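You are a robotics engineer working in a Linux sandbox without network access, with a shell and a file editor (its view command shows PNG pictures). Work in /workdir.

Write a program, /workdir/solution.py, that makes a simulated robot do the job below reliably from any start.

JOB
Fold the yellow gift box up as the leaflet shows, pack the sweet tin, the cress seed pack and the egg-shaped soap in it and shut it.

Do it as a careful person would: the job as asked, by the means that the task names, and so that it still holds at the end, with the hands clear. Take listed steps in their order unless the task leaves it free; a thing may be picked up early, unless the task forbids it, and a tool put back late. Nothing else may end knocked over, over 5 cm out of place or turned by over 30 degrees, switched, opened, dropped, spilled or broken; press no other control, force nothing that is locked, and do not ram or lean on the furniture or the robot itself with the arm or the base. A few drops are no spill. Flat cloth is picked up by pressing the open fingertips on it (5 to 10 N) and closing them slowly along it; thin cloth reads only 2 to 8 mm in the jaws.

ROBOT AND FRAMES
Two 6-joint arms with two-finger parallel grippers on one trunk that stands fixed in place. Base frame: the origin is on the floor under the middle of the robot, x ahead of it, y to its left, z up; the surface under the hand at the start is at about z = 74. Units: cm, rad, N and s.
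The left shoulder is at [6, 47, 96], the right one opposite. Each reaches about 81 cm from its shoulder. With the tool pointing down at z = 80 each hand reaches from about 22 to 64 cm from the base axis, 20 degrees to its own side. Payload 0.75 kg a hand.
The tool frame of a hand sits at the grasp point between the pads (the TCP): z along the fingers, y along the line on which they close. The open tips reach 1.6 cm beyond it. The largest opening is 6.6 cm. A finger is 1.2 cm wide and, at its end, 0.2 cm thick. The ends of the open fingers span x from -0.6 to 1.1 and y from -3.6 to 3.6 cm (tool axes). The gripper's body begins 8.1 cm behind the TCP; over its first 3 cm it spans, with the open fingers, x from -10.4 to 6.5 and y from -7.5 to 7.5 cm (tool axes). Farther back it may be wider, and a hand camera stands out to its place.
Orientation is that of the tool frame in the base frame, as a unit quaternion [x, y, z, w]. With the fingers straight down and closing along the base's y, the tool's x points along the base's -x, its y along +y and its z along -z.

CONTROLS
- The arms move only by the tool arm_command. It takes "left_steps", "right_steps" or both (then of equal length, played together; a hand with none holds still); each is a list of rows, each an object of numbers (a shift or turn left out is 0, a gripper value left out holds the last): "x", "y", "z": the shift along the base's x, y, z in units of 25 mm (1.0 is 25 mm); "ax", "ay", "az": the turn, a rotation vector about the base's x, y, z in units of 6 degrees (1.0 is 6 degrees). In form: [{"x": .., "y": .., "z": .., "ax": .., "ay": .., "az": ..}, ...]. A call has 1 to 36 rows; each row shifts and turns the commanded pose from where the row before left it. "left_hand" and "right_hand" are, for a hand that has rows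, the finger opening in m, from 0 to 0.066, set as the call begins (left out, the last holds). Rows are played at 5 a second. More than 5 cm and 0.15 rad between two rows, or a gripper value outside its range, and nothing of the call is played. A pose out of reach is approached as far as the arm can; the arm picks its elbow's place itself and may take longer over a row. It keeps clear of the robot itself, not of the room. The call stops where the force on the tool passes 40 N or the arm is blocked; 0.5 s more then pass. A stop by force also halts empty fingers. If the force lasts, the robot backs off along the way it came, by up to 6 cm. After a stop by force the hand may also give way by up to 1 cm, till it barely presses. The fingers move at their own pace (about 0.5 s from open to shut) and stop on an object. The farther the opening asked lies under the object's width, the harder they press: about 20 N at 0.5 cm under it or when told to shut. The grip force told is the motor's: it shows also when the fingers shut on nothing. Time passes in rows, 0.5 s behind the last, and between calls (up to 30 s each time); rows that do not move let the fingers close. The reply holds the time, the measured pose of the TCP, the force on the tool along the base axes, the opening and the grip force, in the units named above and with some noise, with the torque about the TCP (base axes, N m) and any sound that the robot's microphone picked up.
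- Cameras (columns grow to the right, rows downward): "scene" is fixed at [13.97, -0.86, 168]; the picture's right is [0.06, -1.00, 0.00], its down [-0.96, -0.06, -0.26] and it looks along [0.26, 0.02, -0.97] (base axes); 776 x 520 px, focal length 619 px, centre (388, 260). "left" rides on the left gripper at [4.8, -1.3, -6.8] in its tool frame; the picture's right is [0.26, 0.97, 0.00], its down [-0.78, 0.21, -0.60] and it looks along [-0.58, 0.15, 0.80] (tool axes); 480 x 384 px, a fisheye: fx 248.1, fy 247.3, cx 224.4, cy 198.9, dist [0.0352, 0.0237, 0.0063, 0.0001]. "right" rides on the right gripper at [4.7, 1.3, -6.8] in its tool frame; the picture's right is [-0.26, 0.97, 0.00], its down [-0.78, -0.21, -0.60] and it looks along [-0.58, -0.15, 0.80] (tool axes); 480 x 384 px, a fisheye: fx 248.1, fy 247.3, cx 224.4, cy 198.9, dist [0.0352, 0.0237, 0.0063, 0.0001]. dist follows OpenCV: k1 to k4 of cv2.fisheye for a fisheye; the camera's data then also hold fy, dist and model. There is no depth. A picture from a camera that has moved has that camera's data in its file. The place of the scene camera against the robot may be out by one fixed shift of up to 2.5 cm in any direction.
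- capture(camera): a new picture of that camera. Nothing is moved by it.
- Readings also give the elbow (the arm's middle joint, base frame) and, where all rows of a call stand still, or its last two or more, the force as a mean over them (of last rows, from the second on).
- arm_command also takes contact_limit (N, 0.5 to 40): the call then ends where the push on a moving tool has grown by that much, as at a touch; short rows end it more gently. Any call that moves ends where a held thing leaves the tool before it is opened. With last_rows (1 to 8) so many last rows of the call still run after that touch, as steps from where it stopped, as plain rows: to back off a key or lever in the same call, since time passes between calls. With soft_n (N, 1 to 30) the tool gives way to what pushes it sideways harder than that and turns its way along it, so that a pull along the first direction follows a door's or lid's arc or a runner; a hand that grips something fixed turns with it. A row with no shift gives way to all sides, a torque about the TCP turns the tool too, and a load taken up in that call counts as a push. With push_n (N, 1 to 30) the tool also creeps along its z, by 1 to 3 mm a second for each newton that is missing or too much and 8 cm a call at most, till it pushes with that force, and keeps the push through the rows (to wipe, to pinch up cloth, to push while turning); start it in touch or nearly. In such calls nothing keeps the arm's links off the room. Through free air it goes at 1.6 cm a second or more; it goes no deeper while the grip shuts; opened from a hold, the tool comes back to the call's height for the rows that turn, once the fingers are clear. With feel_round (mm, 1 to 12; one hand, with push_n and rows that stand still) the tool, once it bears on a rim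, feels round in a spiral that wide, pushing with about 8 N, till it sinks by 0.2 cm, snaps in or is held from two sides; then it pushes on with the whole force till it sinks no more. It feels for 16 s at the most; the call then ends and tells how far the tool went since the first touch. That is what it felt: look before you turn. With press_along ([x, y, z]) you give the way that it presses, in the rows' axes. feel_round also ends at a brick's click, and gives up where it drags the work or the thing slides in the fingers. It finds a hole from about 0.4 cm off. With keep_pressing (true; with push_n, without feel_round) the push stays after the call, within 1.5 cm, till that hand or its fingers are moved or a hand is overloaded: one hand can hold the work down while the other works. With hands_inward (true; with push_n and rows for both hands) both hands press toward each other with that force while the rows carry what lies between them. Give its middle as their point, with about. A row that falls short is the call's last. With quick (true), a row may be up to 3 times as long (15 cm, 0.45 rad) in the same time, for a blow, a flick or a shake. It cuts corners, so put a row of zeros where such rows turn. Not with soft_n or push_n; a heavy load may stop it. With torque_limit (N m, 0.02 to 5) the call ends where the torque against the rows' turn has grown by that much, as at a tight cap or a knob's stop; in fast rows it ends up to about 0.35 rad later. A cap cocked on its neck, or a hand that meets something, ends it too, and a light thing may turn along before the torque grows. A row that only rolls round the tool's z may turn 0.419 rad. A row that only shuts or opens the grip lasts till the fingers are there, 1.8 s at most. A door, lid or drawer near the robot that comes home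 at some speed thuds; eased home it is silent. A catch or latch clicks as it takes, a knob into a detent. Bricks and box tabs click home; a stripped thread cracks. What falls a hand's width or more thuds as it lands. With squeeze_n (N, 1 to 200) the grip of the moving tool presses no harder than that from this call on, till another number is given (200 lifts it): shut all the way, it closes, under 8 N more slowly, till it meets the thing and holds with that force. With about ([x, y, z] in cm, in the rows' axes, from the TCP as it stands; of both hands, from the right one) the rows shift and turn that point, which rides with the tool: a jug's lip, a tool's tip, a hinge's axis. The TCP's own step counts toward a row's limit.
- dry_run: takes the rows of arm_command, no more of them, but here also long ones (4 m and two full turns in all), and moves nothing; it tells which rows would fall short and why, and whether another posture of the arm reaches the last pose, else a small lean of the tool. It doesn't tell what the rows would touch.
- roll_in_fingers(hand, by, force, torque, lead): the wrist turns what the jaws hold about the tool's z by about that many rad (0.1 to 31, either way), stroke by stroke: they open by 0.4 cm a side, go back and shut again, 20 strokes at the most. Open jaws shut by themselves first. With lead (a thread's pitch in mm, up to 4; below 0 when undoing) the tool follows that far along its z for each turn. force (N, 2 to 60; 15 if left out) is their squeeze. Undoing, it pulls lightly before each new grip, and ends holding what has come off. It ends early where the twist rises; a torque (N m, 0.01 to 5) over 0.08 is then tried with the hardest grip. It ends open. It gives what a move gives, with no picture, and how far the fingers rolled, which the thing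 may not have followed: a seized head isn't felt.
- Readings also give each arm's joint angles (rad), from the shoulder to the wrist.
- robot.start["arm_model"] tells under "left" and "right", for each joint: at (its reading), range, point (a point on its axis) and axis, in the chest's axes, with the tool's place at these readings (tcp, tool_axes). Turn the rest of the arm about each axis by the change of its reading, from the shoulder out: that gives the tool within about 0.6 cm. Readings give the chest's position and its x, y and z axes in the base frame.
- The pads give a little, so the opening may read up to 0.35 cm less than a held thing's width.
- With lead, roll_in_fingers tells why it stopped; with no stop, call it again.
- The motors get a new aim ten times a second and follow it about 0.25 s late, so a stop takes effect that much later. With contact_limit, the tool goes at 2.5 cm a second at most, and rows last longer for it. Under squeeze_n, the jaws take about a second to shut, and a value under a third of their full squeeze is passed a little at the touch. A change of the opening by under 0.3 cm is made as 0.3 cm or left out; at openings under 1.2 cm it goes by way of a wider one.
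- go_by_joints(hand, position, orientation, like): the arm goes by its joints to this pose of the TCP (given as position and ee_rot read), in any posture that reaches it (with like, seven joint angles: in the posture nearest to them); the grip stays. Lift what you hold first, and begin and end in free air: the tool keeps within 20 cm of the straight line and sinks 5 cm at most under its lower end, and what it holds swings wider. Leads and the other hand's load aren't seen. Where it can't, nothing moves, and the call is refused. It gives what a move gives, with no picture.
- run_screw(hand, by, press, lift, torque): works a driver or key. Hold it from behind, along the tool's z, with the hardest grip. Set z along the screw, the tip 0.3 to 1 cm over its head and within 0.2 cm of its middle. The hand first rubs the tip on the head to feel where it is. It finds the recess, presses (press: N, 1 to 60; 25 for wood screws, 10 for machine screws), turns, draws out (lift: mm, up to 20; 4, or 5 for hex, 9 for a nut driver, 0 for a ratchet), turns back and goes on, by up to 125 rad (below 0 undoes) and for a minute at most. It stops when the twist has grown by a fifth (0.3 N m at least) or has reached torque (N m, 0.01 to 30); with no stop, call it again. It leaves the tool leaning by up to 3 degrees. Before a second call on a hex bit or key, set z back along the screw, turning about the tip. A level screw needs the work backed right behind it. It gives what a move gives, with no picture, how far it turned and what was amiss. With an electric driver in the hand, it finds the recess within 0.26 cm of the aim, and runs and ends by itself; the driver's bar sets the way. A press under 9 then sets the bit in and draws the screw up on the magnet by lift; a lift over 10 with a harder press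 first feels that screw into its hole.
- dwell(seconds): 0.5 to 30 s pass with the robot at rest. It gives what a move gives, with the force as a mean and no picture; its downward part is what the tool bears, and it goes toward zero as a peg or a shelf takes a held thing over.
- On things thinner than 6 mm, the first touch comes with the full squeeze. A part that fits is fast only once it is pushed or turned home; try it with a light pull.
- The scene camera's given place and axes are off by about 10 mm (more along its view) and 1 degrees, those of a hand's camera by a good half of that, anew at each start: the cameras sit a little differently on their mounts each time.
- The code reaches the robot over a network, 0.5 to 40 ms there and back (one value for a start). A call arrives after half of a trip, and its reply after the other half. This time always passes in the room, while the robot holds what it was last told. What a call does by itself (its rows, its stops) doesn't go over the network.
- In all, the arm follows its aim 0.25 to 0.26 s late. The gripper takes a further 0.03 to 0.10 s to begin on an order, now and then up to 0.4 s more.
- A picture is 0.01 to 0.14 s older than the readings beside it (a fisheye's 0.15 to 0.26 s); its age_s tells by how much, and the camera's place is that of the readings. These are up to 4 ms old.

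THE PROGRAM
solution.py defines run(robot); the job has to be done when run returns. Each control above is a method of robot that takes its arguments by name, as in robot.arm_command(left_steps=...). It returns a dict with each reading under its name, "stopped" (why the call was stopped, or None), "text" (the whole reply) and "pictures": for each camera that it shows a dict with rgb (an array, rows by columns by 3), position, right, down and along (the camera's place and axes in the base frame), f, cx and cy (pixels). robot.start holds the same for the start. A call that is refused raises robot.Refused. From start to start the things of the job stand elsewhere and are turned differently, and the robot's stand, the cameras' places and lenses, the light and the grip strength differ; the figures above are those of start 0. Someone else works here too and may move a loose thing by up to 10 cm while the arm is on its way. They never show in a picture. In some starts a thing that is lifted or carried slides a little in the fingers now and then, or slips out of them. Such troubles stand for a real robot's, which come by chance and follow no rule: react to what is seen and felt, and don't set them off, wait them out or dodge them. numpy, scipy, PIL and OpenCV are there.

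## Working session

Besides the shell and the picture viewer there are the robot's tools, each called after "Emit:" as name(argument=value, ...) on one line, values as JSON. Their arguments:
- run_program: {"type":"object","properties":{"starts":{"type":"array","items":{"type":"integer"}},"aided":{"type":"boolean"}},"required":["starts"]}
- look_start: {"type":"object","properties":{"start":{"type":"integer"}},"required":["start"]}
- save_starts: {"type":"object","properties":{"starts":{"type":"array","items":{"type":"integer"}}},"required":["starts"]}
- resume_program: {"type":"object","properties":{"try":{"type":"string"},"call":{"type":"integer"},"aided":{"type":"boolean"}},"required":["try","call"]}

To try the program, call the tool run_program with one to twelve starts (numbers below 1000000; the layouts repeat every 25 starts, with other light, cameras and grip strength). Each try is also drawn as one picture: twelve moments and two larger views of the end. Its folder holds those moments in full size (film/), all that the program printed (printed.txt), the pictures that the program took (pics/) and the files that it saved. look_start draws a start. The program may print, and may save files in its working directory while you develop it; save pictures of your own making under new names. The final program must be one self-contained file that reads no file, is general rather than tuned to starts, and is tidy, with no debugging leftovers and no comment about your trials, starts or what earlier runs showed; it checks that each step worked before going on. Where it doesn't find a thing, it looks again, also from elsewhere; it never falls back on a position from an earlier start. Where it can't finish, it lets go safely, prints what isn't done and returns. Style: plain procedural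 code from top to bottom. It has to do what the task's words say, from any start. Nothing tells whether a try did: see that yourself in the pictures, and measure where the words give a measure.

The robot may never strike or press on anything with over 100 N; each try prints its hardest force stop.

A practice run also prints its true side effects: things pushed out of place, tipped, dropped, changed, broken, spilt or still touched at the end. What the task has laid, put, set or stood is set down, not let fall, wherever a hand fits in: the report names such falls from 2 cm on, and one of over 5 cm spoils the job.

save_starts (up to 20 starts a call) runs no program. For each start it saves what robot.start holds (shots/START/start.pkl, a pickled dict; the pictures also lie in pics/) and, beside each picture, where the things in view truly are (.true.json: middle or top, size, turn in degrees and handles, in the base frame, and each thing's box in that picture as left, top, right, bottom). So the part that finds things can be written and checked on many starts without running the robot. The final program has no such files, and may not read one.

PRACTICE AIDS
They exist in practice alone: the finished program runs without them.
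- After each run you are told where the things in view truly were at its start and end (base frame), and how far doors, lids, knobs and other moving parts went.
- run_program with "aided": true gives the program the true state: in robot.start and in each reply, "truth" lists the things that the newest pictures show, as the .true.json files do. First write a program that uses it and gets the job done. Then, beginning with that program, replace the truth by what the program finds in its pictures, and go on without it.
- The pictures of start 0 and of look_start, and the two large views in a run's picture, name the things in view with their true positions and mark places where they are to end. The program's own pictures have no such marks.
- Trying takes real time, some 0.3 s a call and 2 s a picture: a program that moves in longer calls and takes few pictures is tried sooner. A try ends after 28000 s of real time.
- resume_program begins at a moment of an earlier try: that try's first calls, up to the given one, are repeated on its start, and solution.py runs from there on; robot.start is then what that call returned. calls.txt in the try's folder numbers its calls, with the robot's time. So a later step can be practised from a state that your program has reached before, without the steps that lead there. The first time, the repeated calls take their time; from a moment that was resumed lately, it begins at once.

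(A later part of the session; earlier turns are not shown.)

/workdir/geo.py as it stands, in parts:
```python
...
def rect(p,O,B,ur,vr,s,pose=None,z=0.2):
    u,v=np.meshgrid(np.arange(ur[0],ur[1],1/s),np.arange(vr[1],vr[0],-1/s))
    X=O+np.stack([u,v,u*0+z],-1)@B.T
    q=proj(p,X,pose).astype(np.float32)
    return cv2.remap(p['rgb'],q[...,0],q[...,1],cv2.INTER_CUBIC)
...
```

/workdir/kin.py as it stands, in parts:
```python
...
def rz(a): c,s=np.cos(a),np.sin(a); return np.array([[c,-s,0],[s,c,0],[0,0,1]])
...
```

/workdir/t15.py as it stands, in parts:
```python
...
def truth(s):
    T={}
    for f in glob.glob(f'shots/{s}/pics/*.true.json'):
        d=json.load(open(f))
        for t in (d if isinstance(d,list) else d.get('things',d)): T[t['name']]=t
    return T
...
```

```bash
cd /workdir && for f in g9 g11 g12 g14 chk; do echo "#### $f"; cat src/$f.py; done; echo; cat geo.py t4.py t15.py
```

```text
#### g9
def crease(s,H,e0,n,R,r=3.6,a0=0,o=6,tag='',stay=False,sq=0,**ex):
    H,e0,n=map(np.array,(H,e0,n)); y=o/2*np.sign(R[:,1]@D(*n))
    e=lambda a:tip(H+(r*cosd(a)+.3*sind(a))*e0+(r*sind(a)-.3*cosd(a))*n,R,y)
    mv(s,[back(e(a0),6),e(a0)],grip=o); snap(tag+' start',track=0)
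    for a,b in ((a0,45),(45,125)):
        mv(s,[e(x) for x in np.linspace(a,b,7)],step=1); snap(f'{tag} e{b}',track=0)
    p=tip(H-1.9*e0+.11*n,R); mv(s,[p],step=.6); mv(s,[p]*3,grip=sq); snap(tag+' squeezed '+ff(s),track=0)
    if not stay: mv(s,[p]*2+[back(p,7)],grip=6.6); snap(tag+' rest',**ex)
    return p
def over(s,t): return lean(s,t,x=(-s,0,0))
def flaps():
    g=tip((-6.3,5.11,11.3),over(-1,65)); mv(-1,[back(g,10),g],grip=5,step=2); mv(-1,[g]*3,grip=0); snap('lid held '+ff(-1))
    mv(1,[tip((8,9,24),flat(1,20))],free=True)
    crease(1,(1,5.11,15.25),(0,0,1),(0,-1,0),flat(1,20),a0=-15,tag='tuck',tuck=93)
    mv(1,[tip((16,9,19),over(1,65))],free=True)
    p=crease(1,(7.79,5.11,11.5),(1,0,0),(0,-1,0),over(1,65),r=3.4,a0=-15,tag='rlw',stay=True)
    mv(-1,[g,g,back(g,8)],grip=5)
    crease(-1,(-7.79,5.11,11.5),(-1,0,0),(0,-1,0),over(-1,65),r=3.4,a0=-15,tag='llw',llw=93)
def shut():
    p=S['aim']['right']; S['A']['rlw']=170
    mv(1,[about(p,(0,5.11,5.28),(1,0,0),a) for a in np.linspace(0,48,9)],step=1); snap('lid48',lid=48)
    onlid=lambda a,d=.15,r=8.3:tip((-4,5.11-r*sind(a)+d*cosd(a),5.28+r*cosd(a)+d*sind(a)+.3),flat(-1,30))
    mv(-1,[onlid(48,5),onlid(48,.5)],grip=0); snap('on lid',track=0)
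    mv(1,[S['aim']['right']]*2+[back(S['aim']['right'],8)],grip=3.5); snap('r out',track=0,rlw=93)
    R=lean(1,8,back=22,x=(0,-1,0))
    def ontuck(a,f):
        Rm,t=folded(dict(B=90,lid=a,tuck=f))[1]['tuck']; return tip(Rm@[4,20.26+2.2,-.1]+t,R,0,-.3)
    mv(-1,[onlid(55)],step=.6); q=ontuck(55,90); mv(1,[(q[0]+D(8,-5,3),R),(q[0]+D(0,-2,0),R)],grip=0); snap('55',track=0,lid=55)
    mv(1,[ontuck(55,118)],step=.6); snap('tuck pushed',track=0,tuck=115)
    go(step=.5,free=0,left=[onlid(a) for a in (60,65,70)],right=[ontuck(a,f) for a,f in ((60,118),(65,116),(70,112))]); snap('70',track=0,lid=70); snap('',cam='right')
    mv(1,[up(1,1,0,-2),up(1,6,8,-4)])
    for a in (80,90): mv(-1,[onlid(a)],step=.5); snap(f'{a}',track=0,lid=a)
    mv(-1,[onlid(90)]*4,load=np.array([0,0,-8])); snap('pressed',track=0); unload(-1); mv(-1,[up(-1,5,3),up(-1,12,12)]); snap('left'); wait(5); snap('end'); snap('',cam='right')
def main(robot):
    away=lambda s:mv(s,[tip((s*8.3,-2,7),lean(s,0,back=31,x=(0,-1,0))),tip((s*18,-2,12),lean(s,0,back=20,x=(0,-1,0)))])
    mv(1,[S['aim']['right']]*4,load=np.zeros(3)); mv(1,[S['aim']['right']]*2,grip=3); away(1)
    for s in (-1,1):
        if s>0:
            R=lean(s,0,back=31,x=(0,-1,0)); mv(1,[tip((s*8.3,-2,7),R),tip((s*8.3,-.3,1.7),R)]); mv(1,[S['aim']['right']]*3,grip=0); snap('again '+ff(1),cam='right')
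        for t in (-8,-11,-14):
            mv(s,[tip((s*8.2,-.3,1.7),lean(s,t,back=31,x=(0,-1,0)))]*2,grip=0); snap(f't{t} '+ff(s),cam=HAND[s],track=0)
        p=S['aim'][HAND[s]]; mv(s,[p]*2,grip=3); snap('opened',cam=HAND[s]); away(s)
    snap('free')
    flaps(); shut()
#### g11
def pack(s,name,u,v,b,t,width):
    T=S['I'][name]; c=np.array([*T['centre'][:2],74.55]); best=None
    R0=lean(1,0,back=b,x=(0,1,0)); yaw0=np.arctan2(S['B'][1,0],S['B'][0,0])
    opts=np.radians(np.arange(0,360,20)) if 'tin' in name else np.radians(T['yaw']+np.array([0,180])+(90 if T['size'][0]>T['size'][1] else 0))
    for a in opts:
        R=rz(a-yaw0)@R0; p=c-R@[.3,0,1.6]; q=ik(HAND[s],p,R); cost=abs(q[5]-ik(HAND[s],*tip((u,v,1),R0))[5])+10*(abs(q[5])>2.85)+10*(np.linalg.norm(p-R[:,2]*20-[6,-47*s,96])>58)
        if best is None or cost<best[0]: best=cost,p,R
    _,p,R=best; Z=np.array([0,0,1.]); print(name,T['size'],best[0])
    mv(s,[(p+Z*12,R),(p+Z*3,R)],grip=6.6,free=True); mv(s,[(p,R)],step=1); mv(s,[(p,R)]*6,grip=0,squeeze_n=15); snap('gripped '+ff(s),track=0)
    R1=turned((0,1,0),-t,R0); g=tip((u,v,.8+abs(sind(t))*width/2),R1)
    mv(s,[(p+Z*8,R),tip((s*14,v-3,9),R0),back(g,8)],step=2); snap('over '+ff(s),track=0)
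    mv(s,[g],step=1); snap('down',cam=HAND[s],track=0); mv(s,[g]*2+[back(g,8)],grip=width+.6,step=1,squeeze_n=200); mv(s,[tip((s*20,-3,11),R0)]); snap('packed')
    if not MOCK(): print(loc(np.array(S['T'][name]['centre'])),S['T'][name])
def shift(s,name,az,b,to,az2):
    T=S['I'][name]; Z=np.array([0,0,1.]); R0=ry(np.radians(-b))@DOWN
    P=lambda c,a:(np.array([*c[:2],74.8])-rz(np.radians(a))@R0@[.3,0,1.3],rz(np.radians(a))@R0)
    p,R=P(T['centre'],az); q,Q=P(to,az2)
    mv(s,[(p+Z*8,R),(p+Z*3,R)],grip=6.6,free=True); mv(s,[(p,R)],step=1); mv(s,[(p,R)]*6,grip=0,squeeze_n=15); snap('gripped '+ff(s),cam=HAND[s],track=0)
    mv(s,[(p+Z*1.5,R),(q+Z*1.5,Q),(q,Q)],step=2); snap('there '+ff(s),track=0); mv(s,[(q,Q)]*2+[(q+Z*8,Q)],grip=6.6,squeeze_n=200); snap('left',cam=HAND[s],track=0)
    T['centre']=to; T['yaw']+=az2-az; S['I'].update(S.get('T',{}))
def flaps():
    g=tip((-6.3,5.11,11.3),over(-1,65)); mv(-1,[back(g,10),g],grip=5,step=2); mv(-1,[g]*3,grip=0); snap('lid held '+ff(-1))
    mv(1,[tip((20,5,24),flat(1,20)),tip((8,9,24),flat(1,20))],free=True)
    p=crease(1,(1,5.11,15.25),(0,0,1),(0,-1,0),flat(1,20),a0=-15,tag='tuck',stay=True); wait(12); mv(1,[p]*2+[back(p,7)],grip=6.6); snap('tuck rest',tuck=98)
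    mv(1,[tip((16,9,19),over(1,65))],free=True)
    p=crease(1,(7.79,5.11,11.5),(1,0,0),(0,-1,0),over(1,65),r=3.4,a0=-15,tag='rlw',stay=True)
    mv(-1,[g,g,back(g,8)],grip=5)
    crease(-1,(-7.79,5.11,11.5),(-1,0,0),(0,-1,0),over(-1,65),r=3.4,a0=-15,tag='llw',llw=93)
    mv(1,[p]*2+[back(p,7)],grip=6.6); snap('rlw rest',rlw=98)
def shut():
    onlid=lambda a,d=.15,r=8.0:tip((-2.5,5.11-r*sind(a)+d*cosd(a),5.28+r*cosd(a)+d*sind(a)+.3),flat(-1,38))
    R=lean(1,12,back=22,x=(0,-1,0))
    def ontuck(a,f):
        Rm,t=folded(dict(B=90,lid=a,tuck=f))[1]['tuck']; return tip(Rm@[2.5,20.26+2.4,-.1]+t,R,0,-.3)
    stop=lambda d:tip((2.5,-5.3-d,3.5),R,0,-.3)
    mv(1,[tip((18,-6,10),R),tip((10,-9,7),R),stop(2),stop(0)],grip=0); snap('stop',track=0)
    mv(-1,[tip((-14,9,17),flat(-1,38)),onlid(0,3)],grip=0)
    for a,b in ((0,25),(25,55)): mv(-1,[onlid(x) for x in np.linspace(a,b,6)],step=.8); snap(f'{b}',track=0,lid=b)
    wait(8); q=ontuck(55,98); mv(1,[stop(2),(q[0]+D(0,-1.5,0),R)],step=1); snap('before tuck',track=0)
    mv(1,[ontuck(55,120)],step=.6); snap('tuck pushed',track=0,tuck=115)
    go(step=.5,free=0,left=[onlid(a) for a in (60,65,70)],right=[ontuck(a,f) for a,f in ((60,120),(65,118),(70,114))]); snap('70',track=0,lid=70); snap('',cam='right')
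    mv(1,[up(1,1,0,-2),up(1,6,10,-3)]); snap('r gone',track=0)
    for a in (80,90): mv(-1,[onlid(a)],step=.5); snap(f'{a}',track=0,lid=a)
    mv(-1,[onlid(90)]*4,load=np.array([0,0,-8])); snap('pressed',track=0); unload(-1); mv(-1,[up(-1,5,3),up(-1,12,12)]); snap('left'); wait(5); snap('end'); snap('',cam='right')
def main(robot):
    snap('s'); S['I']=S.get('T') or {'egg-shaped soap':dict(centre=[64.7,-22.3,74.9],yaw=48,size=[4,5.4]),'sweet tin':dict(centre=[39.6,24.9,74.9],yaw=0,size=[4.6,4.6]),'cress seed pack':dict(centre=[30.9,21.6,74.9],yaw=-177,size=[5.5,3.6])}
    mv(-1,[([30,36,104],DOWN)]); snap('s'); S['I'].update(S.get('T',{}))
    shift(1,'egg-shaped soap',45,38,(44,-27),80); shift(-1,'cress seed pack',3,0,(36,18),0)
    pack(1,'egg-shaped soap',4.4,-.6,13,15,4.0); pack(-1,'cress seed pack',-4.9,-.6,13,-15,3.6); pack(-1,'sweet tin',0.1,2.2,30,0,4.6)
    flaps(); shut()
#### g12
def flaps():
    g=tip((-6.3,5.11,11.3),over(-1,65)); mv(-1,[back(g,10),g],grip=5,step=2); mv(-1,[g]*3,grip=0); snap('lid held '+ff(-1))
    mv(1,[tip((20,5,24),flat(1,20)),tip((8,9,24),flat(1,20))],free=True)
    p=crease(1,(1,5.11,15.25),(0,0,1),(0,-1,0),flat(1,20),a0=-15,tag='tuck',stay=True,sq=1.3); mv(1,[p]*2+[back(p,7)],grip=6.6); snap('tuck rest',tuck=98)
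    mv(1,[tip((16,9,19),over(1,65))],free=True)
    crease(1,(7.79,5.11,11.5),(1,0,0),(0,-1,0),over(1,65),r=3.4,a0=-15,tag='rlw',rlw=92)
    R=lean(1,0,back=35,x=(0,-1,0)); p=tip((8.3,-2.2,3),R); mv(1,[tip((18,-4,12),R),back(p,6),p],grip=3); mv(1,[p]*3,grip=0); snap('wall held '+ff(1))
    mv(-1,[g,g,back(g,8)],grip=5)
    crease(-1,(-7.79,5.11,9.8),(-1,0,0),(0,-1,0),over(-1,65),r=3.2,a0=-15,tag='llw',llw=93)
    mv(1,[p]*2+[back(p,6)],grip=3); snap('free')
def shut():
    onlid=lambda a,d=.1,r=8.0:tip((-1.5,5.11-r*sind(a)+d*cosd(a),5.28+r*cosd(a)+d*sind(a)+.3),flat(-1,48))
    R=lean(1,14,back=28,x=(0,-1,0))
    def ontuck(a,f):
        Rm,t=folded(dict(B=90,lid=a,tuck=f))[1]['tuck']; return tip(Rm@[1,20.26+2.1,-.1]+t,R,0,-.3)
    stop=lambda d:tip((0,-5.2-d,3.2),R,0,-.3)
    mv(1,[tip((10,-9,7),R),stop(2),stop(0)],grip=0); snap('stop',track=0)
    mv(-1,[tip((-14,9,17),flat(-1,48)),onlid(0,3)],grip=0)
    for a,b in ((0,25),(25,53)): mv(-1,[onlid(x) for x in np.linspace(a,b,6)],step=.8); snap(f'{b}',track=0,lid=b)
    wait(8); q=ontuck(50,78); mv(1,[stop(2),(q[0]+D(0,-3.5,-1),R),(q[0]+D(0,-1,.5),R)],step=1); snap('before tuck',track=0)
    mv(1,[ontuck(53,95),ontuck(53,122)],step=.6); snap('tuck pushed',track=0,tuck=115)
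    go(step=.5,free=0,left=[onlid(a) for a in (60,67,74)],right=[ontuck(a,f) for a,f in ((60,122),(67,118),(74,112))]); snap('74',track=0,lid=74); snap('',cam='right')
    mv(1,[up(1,1,0,-2),up(1,6,10,-3)]); snap('r gone',track=0)
    for a in (82,86,90): mv(-1,[onlid(a)],step=.5); snap(f'{a}',track=0,lid=a)
    mv(-1,[onlid(90)]*4,load=np.array([0,0,-8])); snap('pressed',track=0); unload(-1); mv(-1,[up(-1,5,3),up(-1,12,12)]); snap('left'); wait(30); snap('end'); snap('',cam='right')
def main(robot):
    flaps(); shut()
#### g14
def shut(s=-1,a=2.2,b=2.2):
    def at(th,o,bk,r=9.97-a,d=.12):
        R=turned((1,0,0),bk,flat(s,14)); return tip((s*.5,5.11-r*sind(th)+d*cosd(th),5.28+r*cosd(th)+d*sind(th)),R,o/2*np.sign(R[:,1]@D(0,1,0)))
    def vee(th,f):
        o=np.sqrt(a*a+b*b+2*a*b*cosd(f)); return at(th,o+.15,max(-12,np.degrees(np.arcsin(b*sind(f)/o))-90+th)),o+.15
    R=flat(s,14); y=3*np.sign(R[:,1]@D(0,-1,0)); H=np.array([s*.5,5.11,15.25])
    e=lambda x,r=3.6:tip(H+[0,-r*sind(x)-.3*cosd(x)*-1,r*cosd(x)+.3*sind(x)],R,y)
    mv(s,[tip((s*16,3,22),flat(s,20)),back(e(60),4),e(60)],grip=6)
    mv(s,[e(x) for x in np.linspace(60,125,6)],step=1); snap('e125',track=0,tuck=125)
    p,o=vee(0,138); mv(s,[p],step=.6); snap('around',track=0); mv(s,[p]*2,grip=o); snap('vee '+ff(s),track=0)
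    q=S['aim'][HAND[-s]]; mv(-s,[q]*2+[back(q,6),tip((-s*20,-7,10),q[1])],grip=3); snap('alone',track=0)
    for A in (((10,138),(20,138),(30,138)),((40,138),(50,138),(60,138),(72,138))): mv(s,[vee(*x)[0] for x in A],step=1); snap(f'th{A[-1]}',cam=HAND[s],track=0,lid=A[-1][0])
    for f in (122,108,95):
        p,o=vee(72,f); mv(s,[p],grip=o,step=1); snap(f'v{f} '+ff(s),cam=HAND[s],track=0,tuck=f)
    mv(s,[at(74,4,10)],grip=4); snap('free',cam=HAND[s],track=0)
    mv(s,[at(82,4,0),at(90,4,0)],step=.6); snap('90',track=0,lid=90,tuck=90)
    mv(s,[at(90,4,0)]*4,load=np.array([0,0,-8])); snap('pressed',track=0); unload(s); mv(s,[up(s,5,0),up(s,12,12)]); snap('left'); wait(30); wait(30); wait(30); snap('end')
def main(robot):
    mv(-1,[up(-1,6,14)]); mv(1,carry(1,[38,7,74],-95),step=1); snap("carried"); shut()
#### chk
from scipy.spatial import ConvexHull, cKDTree
def cuboid(x,y,z): return np.array([(a,b,c) for a in x for b in y for c in z],float)
def hand_parts(h,o):
    P={}
    for s in (-1,1):
        P[f'finger{s}']=np.r_[cuboid((-.3,.9),(s*o/2,s*(o/2+.2)),(1.6,)),cuboid((-2,2.4),(s*o/2,s*(o/2+3)),(-5.3,-7.5))]
    P['rail']=cuboid((-3,3),(-7.5,7.5),(-7.5,-10)); P['d405']=cuboid((-10.4,-3),(-2.5,2.5),(-9.5,-14.5))
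    c=1.3*SG[h]; P['cube']=cuboid((3,6.5),(c-1.8,c+1.8),(-6.6,-10)); P['body']=cuboid((-3,3),(-3,3),(-10,-22))
    return P
def edge_pts(V):
    H=ConvexHull(V); E={tuple(sorted((t[i],t[(i+1)%3]))) for t in H.simplices for i in range(3)}
    return np.concatenate([np.linspace(V[a],V[b],int(np.linalg.norm(V[a]-V[b])/.7)+2) for a,b in E]),H.equations
_HC={}
def hand_cloud(h,o):
    k=(h,round(o,1))
    if k not in _HC: _HC[k]={n:edge_pts(V) for n,V in hand_parts(h,o).items()}
    return _HC[k]
WORST={}
def check(poses,opens):
    C={}
    def note(k,v,lim):
        if v<lim and v<WORST.get(k,1e9): WORST[k]=round(float(v),2)
    for h,(p,R) in poses.items():
        q=ik(h,p,R); note(h[0]+' q6',3.0-abs(q[5]),.12); note(h[0]+' q4',3.0-abs(q[3]),.12); note(h[0]+' q2',1.22-q[1],.08); note(h[0]+' q5lo',q[4],.25); note(h[0]+' q5hi',2.2-q[4],.1)
        note(h[0]+' reach',60.5-np.linalg.norm(p-R[:,2]*19.974-[6,-47.*SG[h],96]),3.5)
        C[h]={n:X@R.T+p for n,(X,_) in hand_cloud(h,opens[h]).items()}
        for n,X in C[h].items():
            if n[0]!='f': note(f'{h[0]} {n}-table',X[:,2].min()-74,1.3)
            else: note(f'{h[0]} {n}-table',X[:,2].min()-74,-.1)
            note(f'{h[0]} {n}-trunk',np.hypot(np.maximum(X[:,0]-18,0),np.maximum(X[:,2]-83,0)).min(),2)
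    if np.linalg.norm(poses['left'][0]-poses['right'][0])<30:
        for a,b in (HANDS,HANDS[::-1]):
            for n,X in C[a].items():
                Y=(X-poses[b][0])@poses[b][1]
                for m,(_,eq) in hand_cloud(b,opens[b]).items():
                    d=(Y@eq[:,:3].T+eq[:,3]).max(1).min()
                    if d<2 and d<WORST.get('hands',(9,))[0]: WORST['hands']=(round(float(d),1),a[0]+n,b[0]+m)
def boxcheck(A,lim=.6):
    out=[]
    for n,P in folded(A)[0].items():
        P=P@S['B'].T+S['O']; c=P.mean(0); X=np.concatenate([np.linspace(a,b,12) for a,b in zip(P,np.roll(P,-1,0))]); X=np.concatenate([c+(X-c)*f for f in (1,.8,.6,.4,.2)])
        for h in HANDS:
            Y=(X-S['aim'][h][0])@S['aim'][h][1]
            for m,(_,eq) in hand_cloud(h,S['open'][h]).items():
                d=(Y@eq[:,:3].T+eq[:,3]).max(1).min()
                if d<lim and m[0]!='f': out.append(f'{h[0]}{m}-{n}:{d:.1f}')
    return out

import numpy as np, cv2
from scipy.spatial.transform import Rotation as Rot
def camR(p): return np.stack([p['right'],p['down'],p['along']],1)
def proj_c(p,X):
    if 'dist' in p:
        r=np.hypot(X[...,0],X[...,1])+1e-12; th=np.arctan2(r,X[...,2]); k=p['dist']; t2=th*th
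        d=th*(1+t2*(k[0]+t2*(k[1]+t2*(k[2]+t2*k[3]))))/r
        return np.stack([p['cx']+p['f']*d*X[...,0],p['cy']+p['fy']*d*X[...,1]],-1)
    return np.stack([p['cx']+p['f']*X[...,0]/X[...,2],p['cy']+p['f']*X[...,1]/X[...,2]],-1)
def proj(p,X,pose=None):
    c,R=pose if pose is not None else (p['position'],camR(p))
    return proj_c(p,(X-c)@R)
def rect(p,O,B,ur,vr,s,pose=None,z=0.2):
    u,v=np.meshgrid(np.arange(ur[0],ur[1],1/s),np.arange(vr[1],vr[0],-1/s))
    X=O+np.stack([u,v,u*0+z],-1)@B.T
    q=proj(p,X,pose).astype(np.float32)
    return cv2.remap(p['rgb'],q[...,0],q[...,1],cv2.INTER_CUBIC)
from scipy.optimize import least_squares
from scipy.ndimage import map_coordinates
HALF=[(0,-9.15),(.55,-9.3),(.93,-9.7),(1.06,-10.21),(8.34,-10.21),(8.4,-10.05),(10.7,-9.97),(12.95,-8.65),(12.97,-5.7),(12.6,-5.3),(12.7,-5.13),(13.77,-5.13),(13.8,-4.85),(19.27,-4.57),(19.27,4.57),(13.8,4.85),(13.77,5.13),(12.7,5.13),(12.6,5.3),(12.97,5.7),(12.95,8.65),(10.7,9.97),(8.4,10.05),(7.8,10.4),(9.2,11.05),(10.7,12.5),(12.0,14.5),(12.1,15.3),(12.1,18.35),(7.8,19.9),(7.8,20.26),(7.33,20.26),(7.33,22.8),(7.1,23.75),(6.65,24.35),(6.0,24.8),(5.1,24.97),(0,24.97)]
def outline(half=HALF,ds=0.4):
    P=np.array(list(half)+[(-u,v) for u,v in half[-2:0:-1]]); pts=[];tan=[];seg=[]
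    for i,(a,b) in enumerate(zip(P,np.roll(P,-1,0))):
        l=np.linalg.norm(b-a)
        if l<0.62: continue
        n=max(1,int(l/ds))
        for t in (np.arange(n)+.5)/n: pts.append(a+(b-a)*t); tan.append((b-a)/l); seg.append(i)
    pts=np.array(pts);tan=np.array(tan)
    return np.c_[pts,np.full(len(pts),.18)],np.c_[tan[:,1],-tan[:,0],np.zeros(len(pts))],np.array(seg)
def yellow(rgb):
    a=rgb.astype(np.float32); m=(a[...,0]+a[...,1])/2
    return (m-a[...,2])/(cv2.dilate(m,np.ones((3,3)))+20), m
def find_edges(p,Y,M,X,N,pose,rad):
    q=proj(p,X,pose); T=np.cross([0,0,1.],N); t=proj(p,X+T*.05,pose)-q; t/=np.linalg.norm(t,axis=1)[:,None]+1e-9
    n=np.c_[t[:,1],-t[:,0]]; n*=np.sign(np.sum(n*(proj(p,X+N*.05,pose)-q),1))[:,None]
    s=np.arange(-rad-3,rad+3.01,.5); Q=q[:,None]+n[:,None]*s[None,:,None]
    y=map_coordinates(Y,[Q[...,1],Q[...,0]],order=1,cval=np.nan); m=map_coordinates(M,[Q[...,1],Q[...,0]],order=1,cval=0)
    g=y[:,4:-8]-y[:,8:-4]
    ok=(y[:,:-12]>.5)&(y[:,12:]<.48)&(m[:,12:]>75)&(m[:,:-12]>60)
    g=np.where(ok,g,0); g=np.nan_to_num(g)
    k=np.argmax(g,1); i=np.arange(len(k)); good=(g[i,k]>.05)&(k>0)&(k<g.shape[1]-1)
    k=np.clip(k,1,g.shape[1]-2); a,b,c=g[i,k-1],g[i,k],g[i,k+1]
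    off=s[6:-6][k]+.25*(a-c)/(a-2*b+c-1e-9)
    good&=((X-pose[0])@pose[1])[:,2]>0.5
    return q+n*off[:,None],n,good
def fitcam(p,O,B,pose=None,rads=(30,20,12,6,4,3),half=HALF):
    P,N,seg=outline(half); X=O+P@B.T; N=N@B.T; Y,M=yellow(p['rgb'])
    c0,R0=p['position'],camR(p); x=np.zeros(6)
    if pose is not None: c0,R0=pose
    mk=lambda x:(c0+x[:3],Rot.from_rotvec(x[3:]).as_matrix()@R0)
    for rad in rads:
        e,n,good=find_edges(p,Y,M,X,N,mk(x),rad)
        f=lambda x:np.r_[np.sum((proj(p,X[good],mk(x))-e[good])*n[good],1)/(rad/5),x[:3]/1.5,x[3:]/.08]
        r=least_squares(f,x,loss='cauchy'); x=r.x
    res=r.fun[:-6]*rad/5
    return mk(x),x,good,res,np.linalg.inv(r.jac.T@r.jac)
import pickle,sys
from geo import *; from kin import *
np.set_printoptions(precision=2,suppress=True,linewidth=200)
out,am=pickle.load(open('fit.pkl','rb'))
for h in SG:
    D=[]
    for e,pose,O,B,good,res,C in out:
        if e['cam']!=h or good.sum()<90: continue
        t=np.array(e['r'][h+'_position']);R=Rot.from_quat(e['r'][h+'_ee_rot']).as_matrix(); q=ik(h,t,R); p=e['pic']
        if len(D)<2: print('ik diff',(q-np.array(e['r'][h+'_joint angles'])[[0,1,3,4,5,6]])*1000, R.T@(p['position']-t), (R.T@camR(p)).T.ravel())
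        D.append((q,R.T@(p['position']-t),R.T@camR(p),pose,np.linalg.cholesky(np.linalg.inv(C+np.diag([.04**2]*3+[.003**2]*3))).T,grav(h,q)))
    for wg in (1e-4,.02):
        def pred(x,d):
            q,c,Rc,pose,Wt,g=d; t,R=fk(h,q+x[:6]+x[12:]*g); return np.r_[t+R@(c+x[6:9])-pose[0],Rot.from_matrix(R@Rot.from_rotvec(x[9:12]).as_matrix()@Rc@pose[1].T).as_rotvec()]
        r=least_squares(lambda x:np.r_[np.concatenate([d[4]@pred(x,d) for d in D]),x[:6]/.05,x[6:9]/.8,x[9:12]/.012,x[12:]/wg],np.zeros(18),loss='soft_l1')
        x=r.x; print(h,'cost',r.cost,'dq',np.degrees(x[:6]),'mount',x[6:9],np.degrees(x[9:12]),'sag',np.degrees(x[12:]))
        E=np.array([pred(x,d)*[1,1,1,57,57,57] for d in D]); print(np.sqrt((E**2).mean(0)))
        if wg>.01:
            for d,e_ in zip(D,E):
                t,R=fk(h,d[0]+x[:6]+x[12:]*d[5]); t0,R0=fk(h,d[0]); print(e_,'tip',t+1.6*R[:,2]-t0-1.6*R0[:,2],d[5])
import json,glob,pickle,numpy as np,cv2
from geo import *; from kin import rz
np.set_printoptions(precision=2,suppress=True,linewidth=200)
def truth(s):
    T={}
    for f in glob.glob(f'shots/{s}/pics/*.true.json'):
        d=json.load(open(f))
        for t in (d if isinstance(d,list) else d.get('things',d)): T[t['name']]=t
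    return T
if __name__=='__main__':
  ims=[]
  for s in (1,9,10,13,14,15,23,24):
    st=pickle.load(open(f'shots/{s}/start.pkl','rb'))
    row=[]
    for c in ('scene','left','right'):
        a=st['pictures'][c]['rgb'].astype(np.float32); f=np.log((a[...,1]+12)/(a[...,2]+12))
        v=cv2.applyColorMap(np.clip(f/1.6*255,0,255).astype(np.uint8),cv2.COLORMAP_TURBO)
        if c!='scene': row.append(cv2.resize(a.astype(np.uint8)[...,::-1],(240,192),interpolation=cv2.INTER_AREA))
        row.append(cv2.resize(v,(288 if c=='scene' else 240,192),interpolation=cv2.INTER_AREA))
    ims.append(np.hstack(row))
  cv2.imwrite('pics/a.png',np.vstack(ims))
```

```bash
cd /workdir && ls runs runs/045* runs/045*/film shots shots/0 shots/0/pics && python -c "
import pickle,json
from t15 import truth
for s in range(25):
    T=truth(s)
    print(s,' | '.join(f\"{n[:6]} {t.get('centre',t.get('top'))} {t.get('yaw')}\" for n,t in sorted(T.items()) if 'now' not in t))
print(json.dumps(truth(0),indent=0)[:2500].replace('\n',' '))
"
```

```text
runs:
002_start1
004_start17
005_start17
006_start17
007_start17
008_start17
009_start17
010_start17
011_start17
012_start17
013_start17
014_start17
015_start17
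016_start17
017_start17
018_start17
019_start17
020_start17
021_start17
022_start17
023_start17
024_start17
025_start17
026_start17
027_start17
028_start17
029_start17
030_start17
031_start17
032_start17
033_start17
034_start17
035_start17
036_start17
037_start17
038_start17
039_start17
040_start17
041_start17
042_start17
043_start17
044_start17
045_start17

runs/045_start17:
calls.txt
film
film.png
log.pkl
pics
printed.txt
solution.py

runs/045_start17/film:
00_364s.png
01_364s.png
02_378s.png
03_379s.png
04_380s.png
05_382s.png
06_393s.png
07_396s.png
08_426s.png
09_457s.png
10_487s.png
11_487s.png

shots:
0
1
10
11
12
13
14
15
16
17
18
19
2
20
21
22
23
24
3
4
5
6
7
8
9

shots/0:
pics
start.pkl

shots/0/pics:
000_left.json
000_left.png
000_left.true.json
000_right.json
000_right.png
000_right.true.json
000_scene.json
000_scene.png
000_scene.true.json
0 cress  [28.8, 21.0, 74.9] 132.0 | egg-sh [56.7, -21.8, 74.9] 71.0 | sweet  [37.9, 23.8, 74.9] 141.0 | yellow [33.7, -3.9, 74.1] -106.0 | yellow [34.1, -4.0, 74.2] -106.0
1 cress  [32.6, 22.7, 74.9] -89.0 | egg-sh [43.2, -31.6, 74.9] -1.0 | sweet  [35.6, 13.5, 74.9] 12.0 | yellow [29.3, -13.2, 74.1] -67.0 | yellow [29.7, -13.0, 74.2] -67.0
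2 cress  [45.0, 33.0, 74.9] 53.0 | egg-sh [43.5, -16.5, 74.9] 101.0 | sweet  [52.0, 24.2, 75.1] -77.0 | yellow [36.9, 15.9, 74.1] -91.0 | yellow [37.3, 15.9, 74.2] -91.0
3 cress  [45.9, 24.7, 74.9] -149.0 | egg-sh [54.6, -20.3, 74.9] -89.0 | sweet  [30.6, 25.8, 74.9] -1.0 | yellow [36.8, 3.3, 74.1] -74.0 | yellow [37.1, 3.4, 74.2] -74.0
4 cress  [33.0, 27.1, 74.9] 175.0 | egg-sh [40.4, -23.4, 74.9] 108.0 | sweet  [57.5, 12.4, 75.1] 88.0 | yellow [36.5, 2.5, 74.1] -95.0 | yellow [36.9, 2.5, 74.2] -95.0
5 cress  [54.7, 22.3, 74.9] -97.0 | egg-sh [44.0, -31.7, 74.9] -105.0 | sweet  [47.8, 24.9, 74.9] -158.0 | yellow [34.2, 7.5, 74.1] -125.0 | yellow [34.6, 7.3, 74.2] -125.0
6 cress  [28.2, 26.5, 74.9] 125.0 | egg-sh [57.8, -23.5, 74.9] 62.0 | sweet  [43.0, 28.6, 74.9] -25.0 | yellow [34.4, 0.9, 74.1] -111.0 | yellow [34.8, 0.8, 74.2] -111.0
7 cress  [45.2, 14.4, 74.9] -173.0 | egg-sh [48.3, -29.2, 74.9] -86.0 | sweet  [33.4, 15.4, 74.9] -123.0 | yellow [36.1, -10.5, 74.1] -76.0 | yellow [36.5, -10.4, 74.2] -76.0
8 cress  [59.2, 16.3, 75.1] -26.0 | egg-sh [48.4, -20.6, 74.9] -11.0 | sweet  [48.5, 30.8, 74.9] -40.0 | yellow [35.3, 16.0, 74.1] -99.0 | yellow [35.7, 15.9, 74.2] -99.0
9 cress  [48.3, 26.9, 74.9] 29.0 | egg-sh [45.6, -19.0, 74.9] 93.0 | sweet  [34.5, 32.0, 74.9] -173.0 | yellow [30.5, 6.6, 74.1] -111.0 | yellow [30.9, 6.5, 74.2] -111.0
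10 cress  [48.5, 22.4, 74.9] -132.0 | egg-sh [44.7, -17.7, 74.9] -87.0 | sweet  [38.8, 30.8, 74.9] -180.0 | yellow [24.3, 8.6, 74.1] -98.0 | yellow [24.7, 8.6, 74.2] -98.0
11 cress  [55.4, 23.3, 74.9] 135.0 | egg-sh [52.3, -29.9, 74.9] -110.0 | sweet  [34.6, 25.3, 75.1] -84.0 | yellow [36.7, 4.0, 74.1] -99.0 | yellow [37.1, 3.9, 74.2] -99.0
12 cress  [37.9, 9.3, 74.9] 91.0 | egg-sh [58.5, -33.7, 75.1] -28.0 | sweet  [58.7, 6.4, 74.9] 65.0 | yellow [40.3, -17.2, 74.1] -116.0 | yellow [40.7, -17.4, 74.2] -116.0
13 cress  [31.3, 17.3, 74.9] -10.0 | egg-sh [61.6, -29.1, 74.9] 120.0 | sweet  [40.4, 20.3, 74.9] 137.0 | yellow [40.2, -9.6, 74.1] -64.0 | yellow [40.5, -9.4, 74.2] -64.0
14 cress  [31.8, 8.6, 74.9] 88.0 | egg-sh [52.0, -30.3, 74.9] 117.0 | sweet  [51.6, 8.5, 74.9] 92.0 | yellow [34.0, -13.4, 74.1] -58.0 | yellow [34.3, -13.2, 74.2] -58.0
15 cress  [55.8, 22.8, 74.9] -39.0 | egg-sh [47.0, -27.7, 74.9] 1.0 | sweet  [44.0, 24.6, 74.9] 118.0 | yellow [35.8, -3.4, 74.1] -89.0 | yellow [36.2, -3.4, 74.2] -89.0
16 cress  [31.5, 26.0, 74.9] 138.0 | egg-sh [56.5, -33.1, 74.9] -118.0 | sweet  [46.3, 26.2, 74.9] 82.0 | yellow [38.3, -4.8, 74.1] -121.0 | yellow [38.6, -5.0, 74.2] -121.0
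17 cress  [31.3, 20.9, 74.9] 175.0 | egg-sh [64.7, -22.3, 74.9] 48.0 | sweet  [39.4, 26.7, 74.9] -29.0 | yellow [36.4, -0.5, 74.1] -85.0 | yellow [36.8, -0.5, 74.2] -85.0
18 cress  [56.5, 22.8, 74.9] 136.0 | egg-sh [56.4, -12.2, 75.0] -152.0 | sweet  [28.2, 33.2, 74.9] -82.0 | yellow [34.2, 3.6, 74.1] -114.0 | yellow [34.6, 3.5, 74.2] -114.0
19 cress  [48.2, 9.4, 74.9] 54.0 | egg-sh [54.1, -36.3, 74.9] 68.0 | sweet  [33.1, 10.4, 74.9] 36.0 | yellow [38.5, -17.5, 74.1] -93.0 | yellow [38.9, -17.5, 74.2] -93.0
20 cress  [50.4, 20.2, 74.9] -14.0 | egg-sh [70.3, -24.7, 74.9] -143.0 | sweet  [30.1, 15.6, 74.9] -76.0 | yellow [31.9, -8.5, 74.1] -87.0 | yellow [32.3, -8.5, 74.2] -87.0
21 cress  [62.3, 13.9, 74.9] 121.0 | egg-sh [52.5, -23.2, 74.9] 179.0 | sweet  [41.0, 25.4, 75.1] -23.0 | yellow [34.7, 10.4, 74.1] -109.0 | yellow [35.1, 10.3, 74.2] -109.0
22 cress  [48.8, 14.4, 74.9] 172.0 | egg-sh [39.8, -24.1, 74.9] 104.0 | sweet  [41.0, 28.1, 74.9] 35.0 | yellow [30.6, -1.0, 74.1] -111.0 | yellow [31.0, -1.1, 74.2] -111.0
23 cress  [36.0, 22.0, 74.9] -175.0 | egg-sh [38.0, -38.2, 74.9] -75.0 | sweet  [27.4, 20.5, 74.9] 145.0 | yellow [30.8, -9.7, 74.1] -106.0 | yellow [31.2, -9.8, 74.2] -106.0
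24 cress  [55.0, 7.9, 74.9] -71.0 | egg-sh [40.4, -34.8, 74.9] -67.0 | sweet  [26.8, 13.1, 74.9] 146.0 | yellow [34.4, -8.1, 74.1] -98.0 | yellow [34.8, -8.2, 74.2] -98.0
{ "yellow gift box": { "name": "yellow gift box", "centre": [ 33.7, -3.9, 74.1 ], "size": [ 17.1, 10.2, 0.2 ], "yaw": -106.0, "tilt": 0, "foot_top_z": [ 74.0, 74.2 ], "box": [ 38, -16, 181, 130 ] }, "sweet tin": { "name": "sweet tin", "centre": [ 37.9, 23.8, 74.9 ], "size": [ 4.6, 4.6, 1.9 ], "yaw": 141.0, "tilt": 0, "foot_top_z": [ 74.0, 75.9 ], "box": [ 264, 129, 297, 163 ] }, "yellow gift box inside": { "name": "yellow gift box inside", "top": [ 34.1, -4.0, 74.2 ], "size": [ 13.2, 7.6 ], "yaw": -106.0 }, "cress seed pack": { "name": "cress seed pack", "centre": [ 28.8, 21.0, 74.9 ], "size": [ 5.5, 3.6, 1.8 ], "yaw": 132.0, "tilt": 0, "foot_top_z": [ 74.0, 75.8 ], "box": [ 263, 60, 315, 103 ] }, "egg-shaped soap": { "name": "egg-shaped soap", "centre": [ 56.7, -21.8, 74.9 ], "size": [ 4.0, 5.4, 1.8 ], "yaw": 71.0, "tilt": 0, "foot_top_z": [ 74.0, 75.8 ] }, "yellow gift box right outer wall": { "name": "yellow gift box right outer wall", "centre": [ 30.6, -14.7, 74.1 ], "moves": "turns", "axis": [ -0.96, 0.28, 0.0 ], "pivot": [ 31.3, -12.2, 74.1 ], "now": -0.0, "shut_open": [ 90.0, 0.0 ], "box": [ 19, -24, 81, 71 ] }, "yellow gift box back wall": { "name": "yellow gift box back wall", "centre": [ 41.1, -6.1, 74.1 ], "moves": "turns", "axis": [ -0.28, -0.96, 0.0 ], "pivot": [ 38.6, -5.4, 74.1 ], "now": -0.0, "shut_open": [ 90.0, 0.0 ], "box": [ 34, 50, 145, 137 ] }, "yellow gift box right back ear": { "name": "yellow gift box right back ear", "centre": [ 38.0, -16.2, 74.1 ], "handles": [ [ 37.1, -17.7, 74.1 ] ], "moves": "turns", "axis": [ -0.96, 0.28, 0.0 ], "pivot": [ 38.8, -14.1, 74.1 ], "now": 0.0,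 "shut_open": [ 90.0, 0.0 ], "box": [ 16, 49, 52, 99 ] }, "yellow gift box right wall top": { "name": "yellow gift box right wall top", "centre": [ 29.8, -17.4, 74.1 ], "moves": "turns", "axis": [ -0.96, 0.28, 0.0 ], "pivot": [ 29.8, -17.2, 74.1 ], "now": -0.0, "shut_open": [ 90.0, 0.0 ], "box": [ 21, -14, 47, 50 ] }, "yellow gift box front wall": { "name": "yellow gift box front wall", "centre": [ 26.4, -1.8, 74.1 ], "moves": "turns", "axis": [ 0.28, 0.96, 0.0 ], "pivot": [ 28.8, -2.5, 74.1 ], "now": 0.0, "shut_open": [ 90.0, 0.0 ], "box": [ 58, -48, 200, 74 ] }, "yellow gift box right front ear": { "name": "yellow gift box right front ear", "centre": [ 23.5, -11.9, 74.1 ], "handles": [ [ 23.4, -13.7, 74.1 ] ], "moves": "turns", "axis": [ -0.96, 0.28, 0.0 ], "pivot": [ 23.9, -9.8, 74.1 ], "now": -0.0, "shut_open": [ 90.0, 0.0 ], "box": [ 45, -44, 95, 7 ] }, 
```

View /workdir/start0/pics/000_scene.png

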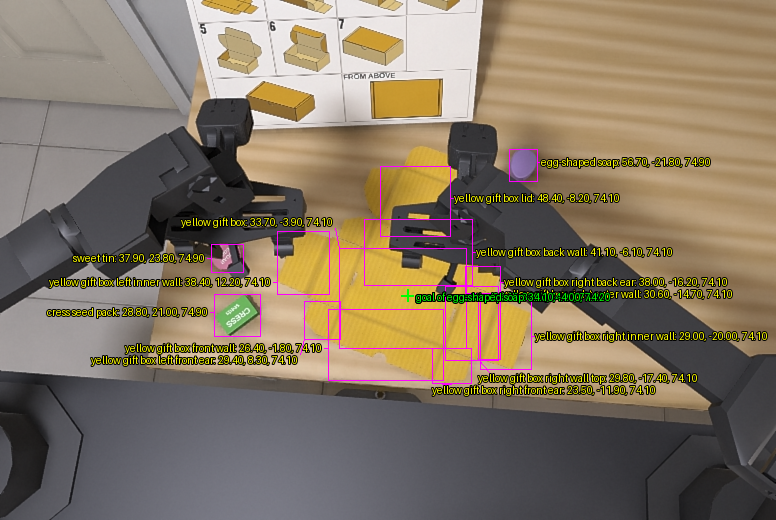

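```bash
cd /workdir && cat > t16.py <<'E'
import pickle,cv2,numpy as np
from geo import *
ims=[]
for s in range(25):
    st=pickle.load(open(f'shots/{s}/start.pkl','rb')); p=st['pictures']['scene']
    from kin import rz
    im=rect(p,np.array([0,0,74.]),rz(-np.pi/2),(-50,70),(10,90),3.2).copy()
    for x in (20,30,40,50,60,70): cv2.line(im,(0,int((90-x)*3.2)),(6,int((90-x)*3.2)),(255,0,0),1)
    for y in range(-60,41,20): cv2.line(im,(int((50-y)*3.2),250),(int((50-y)*3.2),256),(255,0,0) if y else (0,255,0),1)
    cv2.putText(im,str(s),(10,20),0,.6,(0,0,255),2); ims.append(im)
cv2.imwrite('pics/a.png',np.vstack([np.hstack(ims[i*5:i*5+5]) for i in range(5)])[...,::-1])
E
python t16.py; ls pics; ls runs/002*/pics | head -30
```

```text
a.png
b.png
leaf.png
leaf2.png
m0.png
m1.png
v.png
000_left.json
000_left.png
000_right.json
000_right.png
000_scene.json
000_scene.png
```

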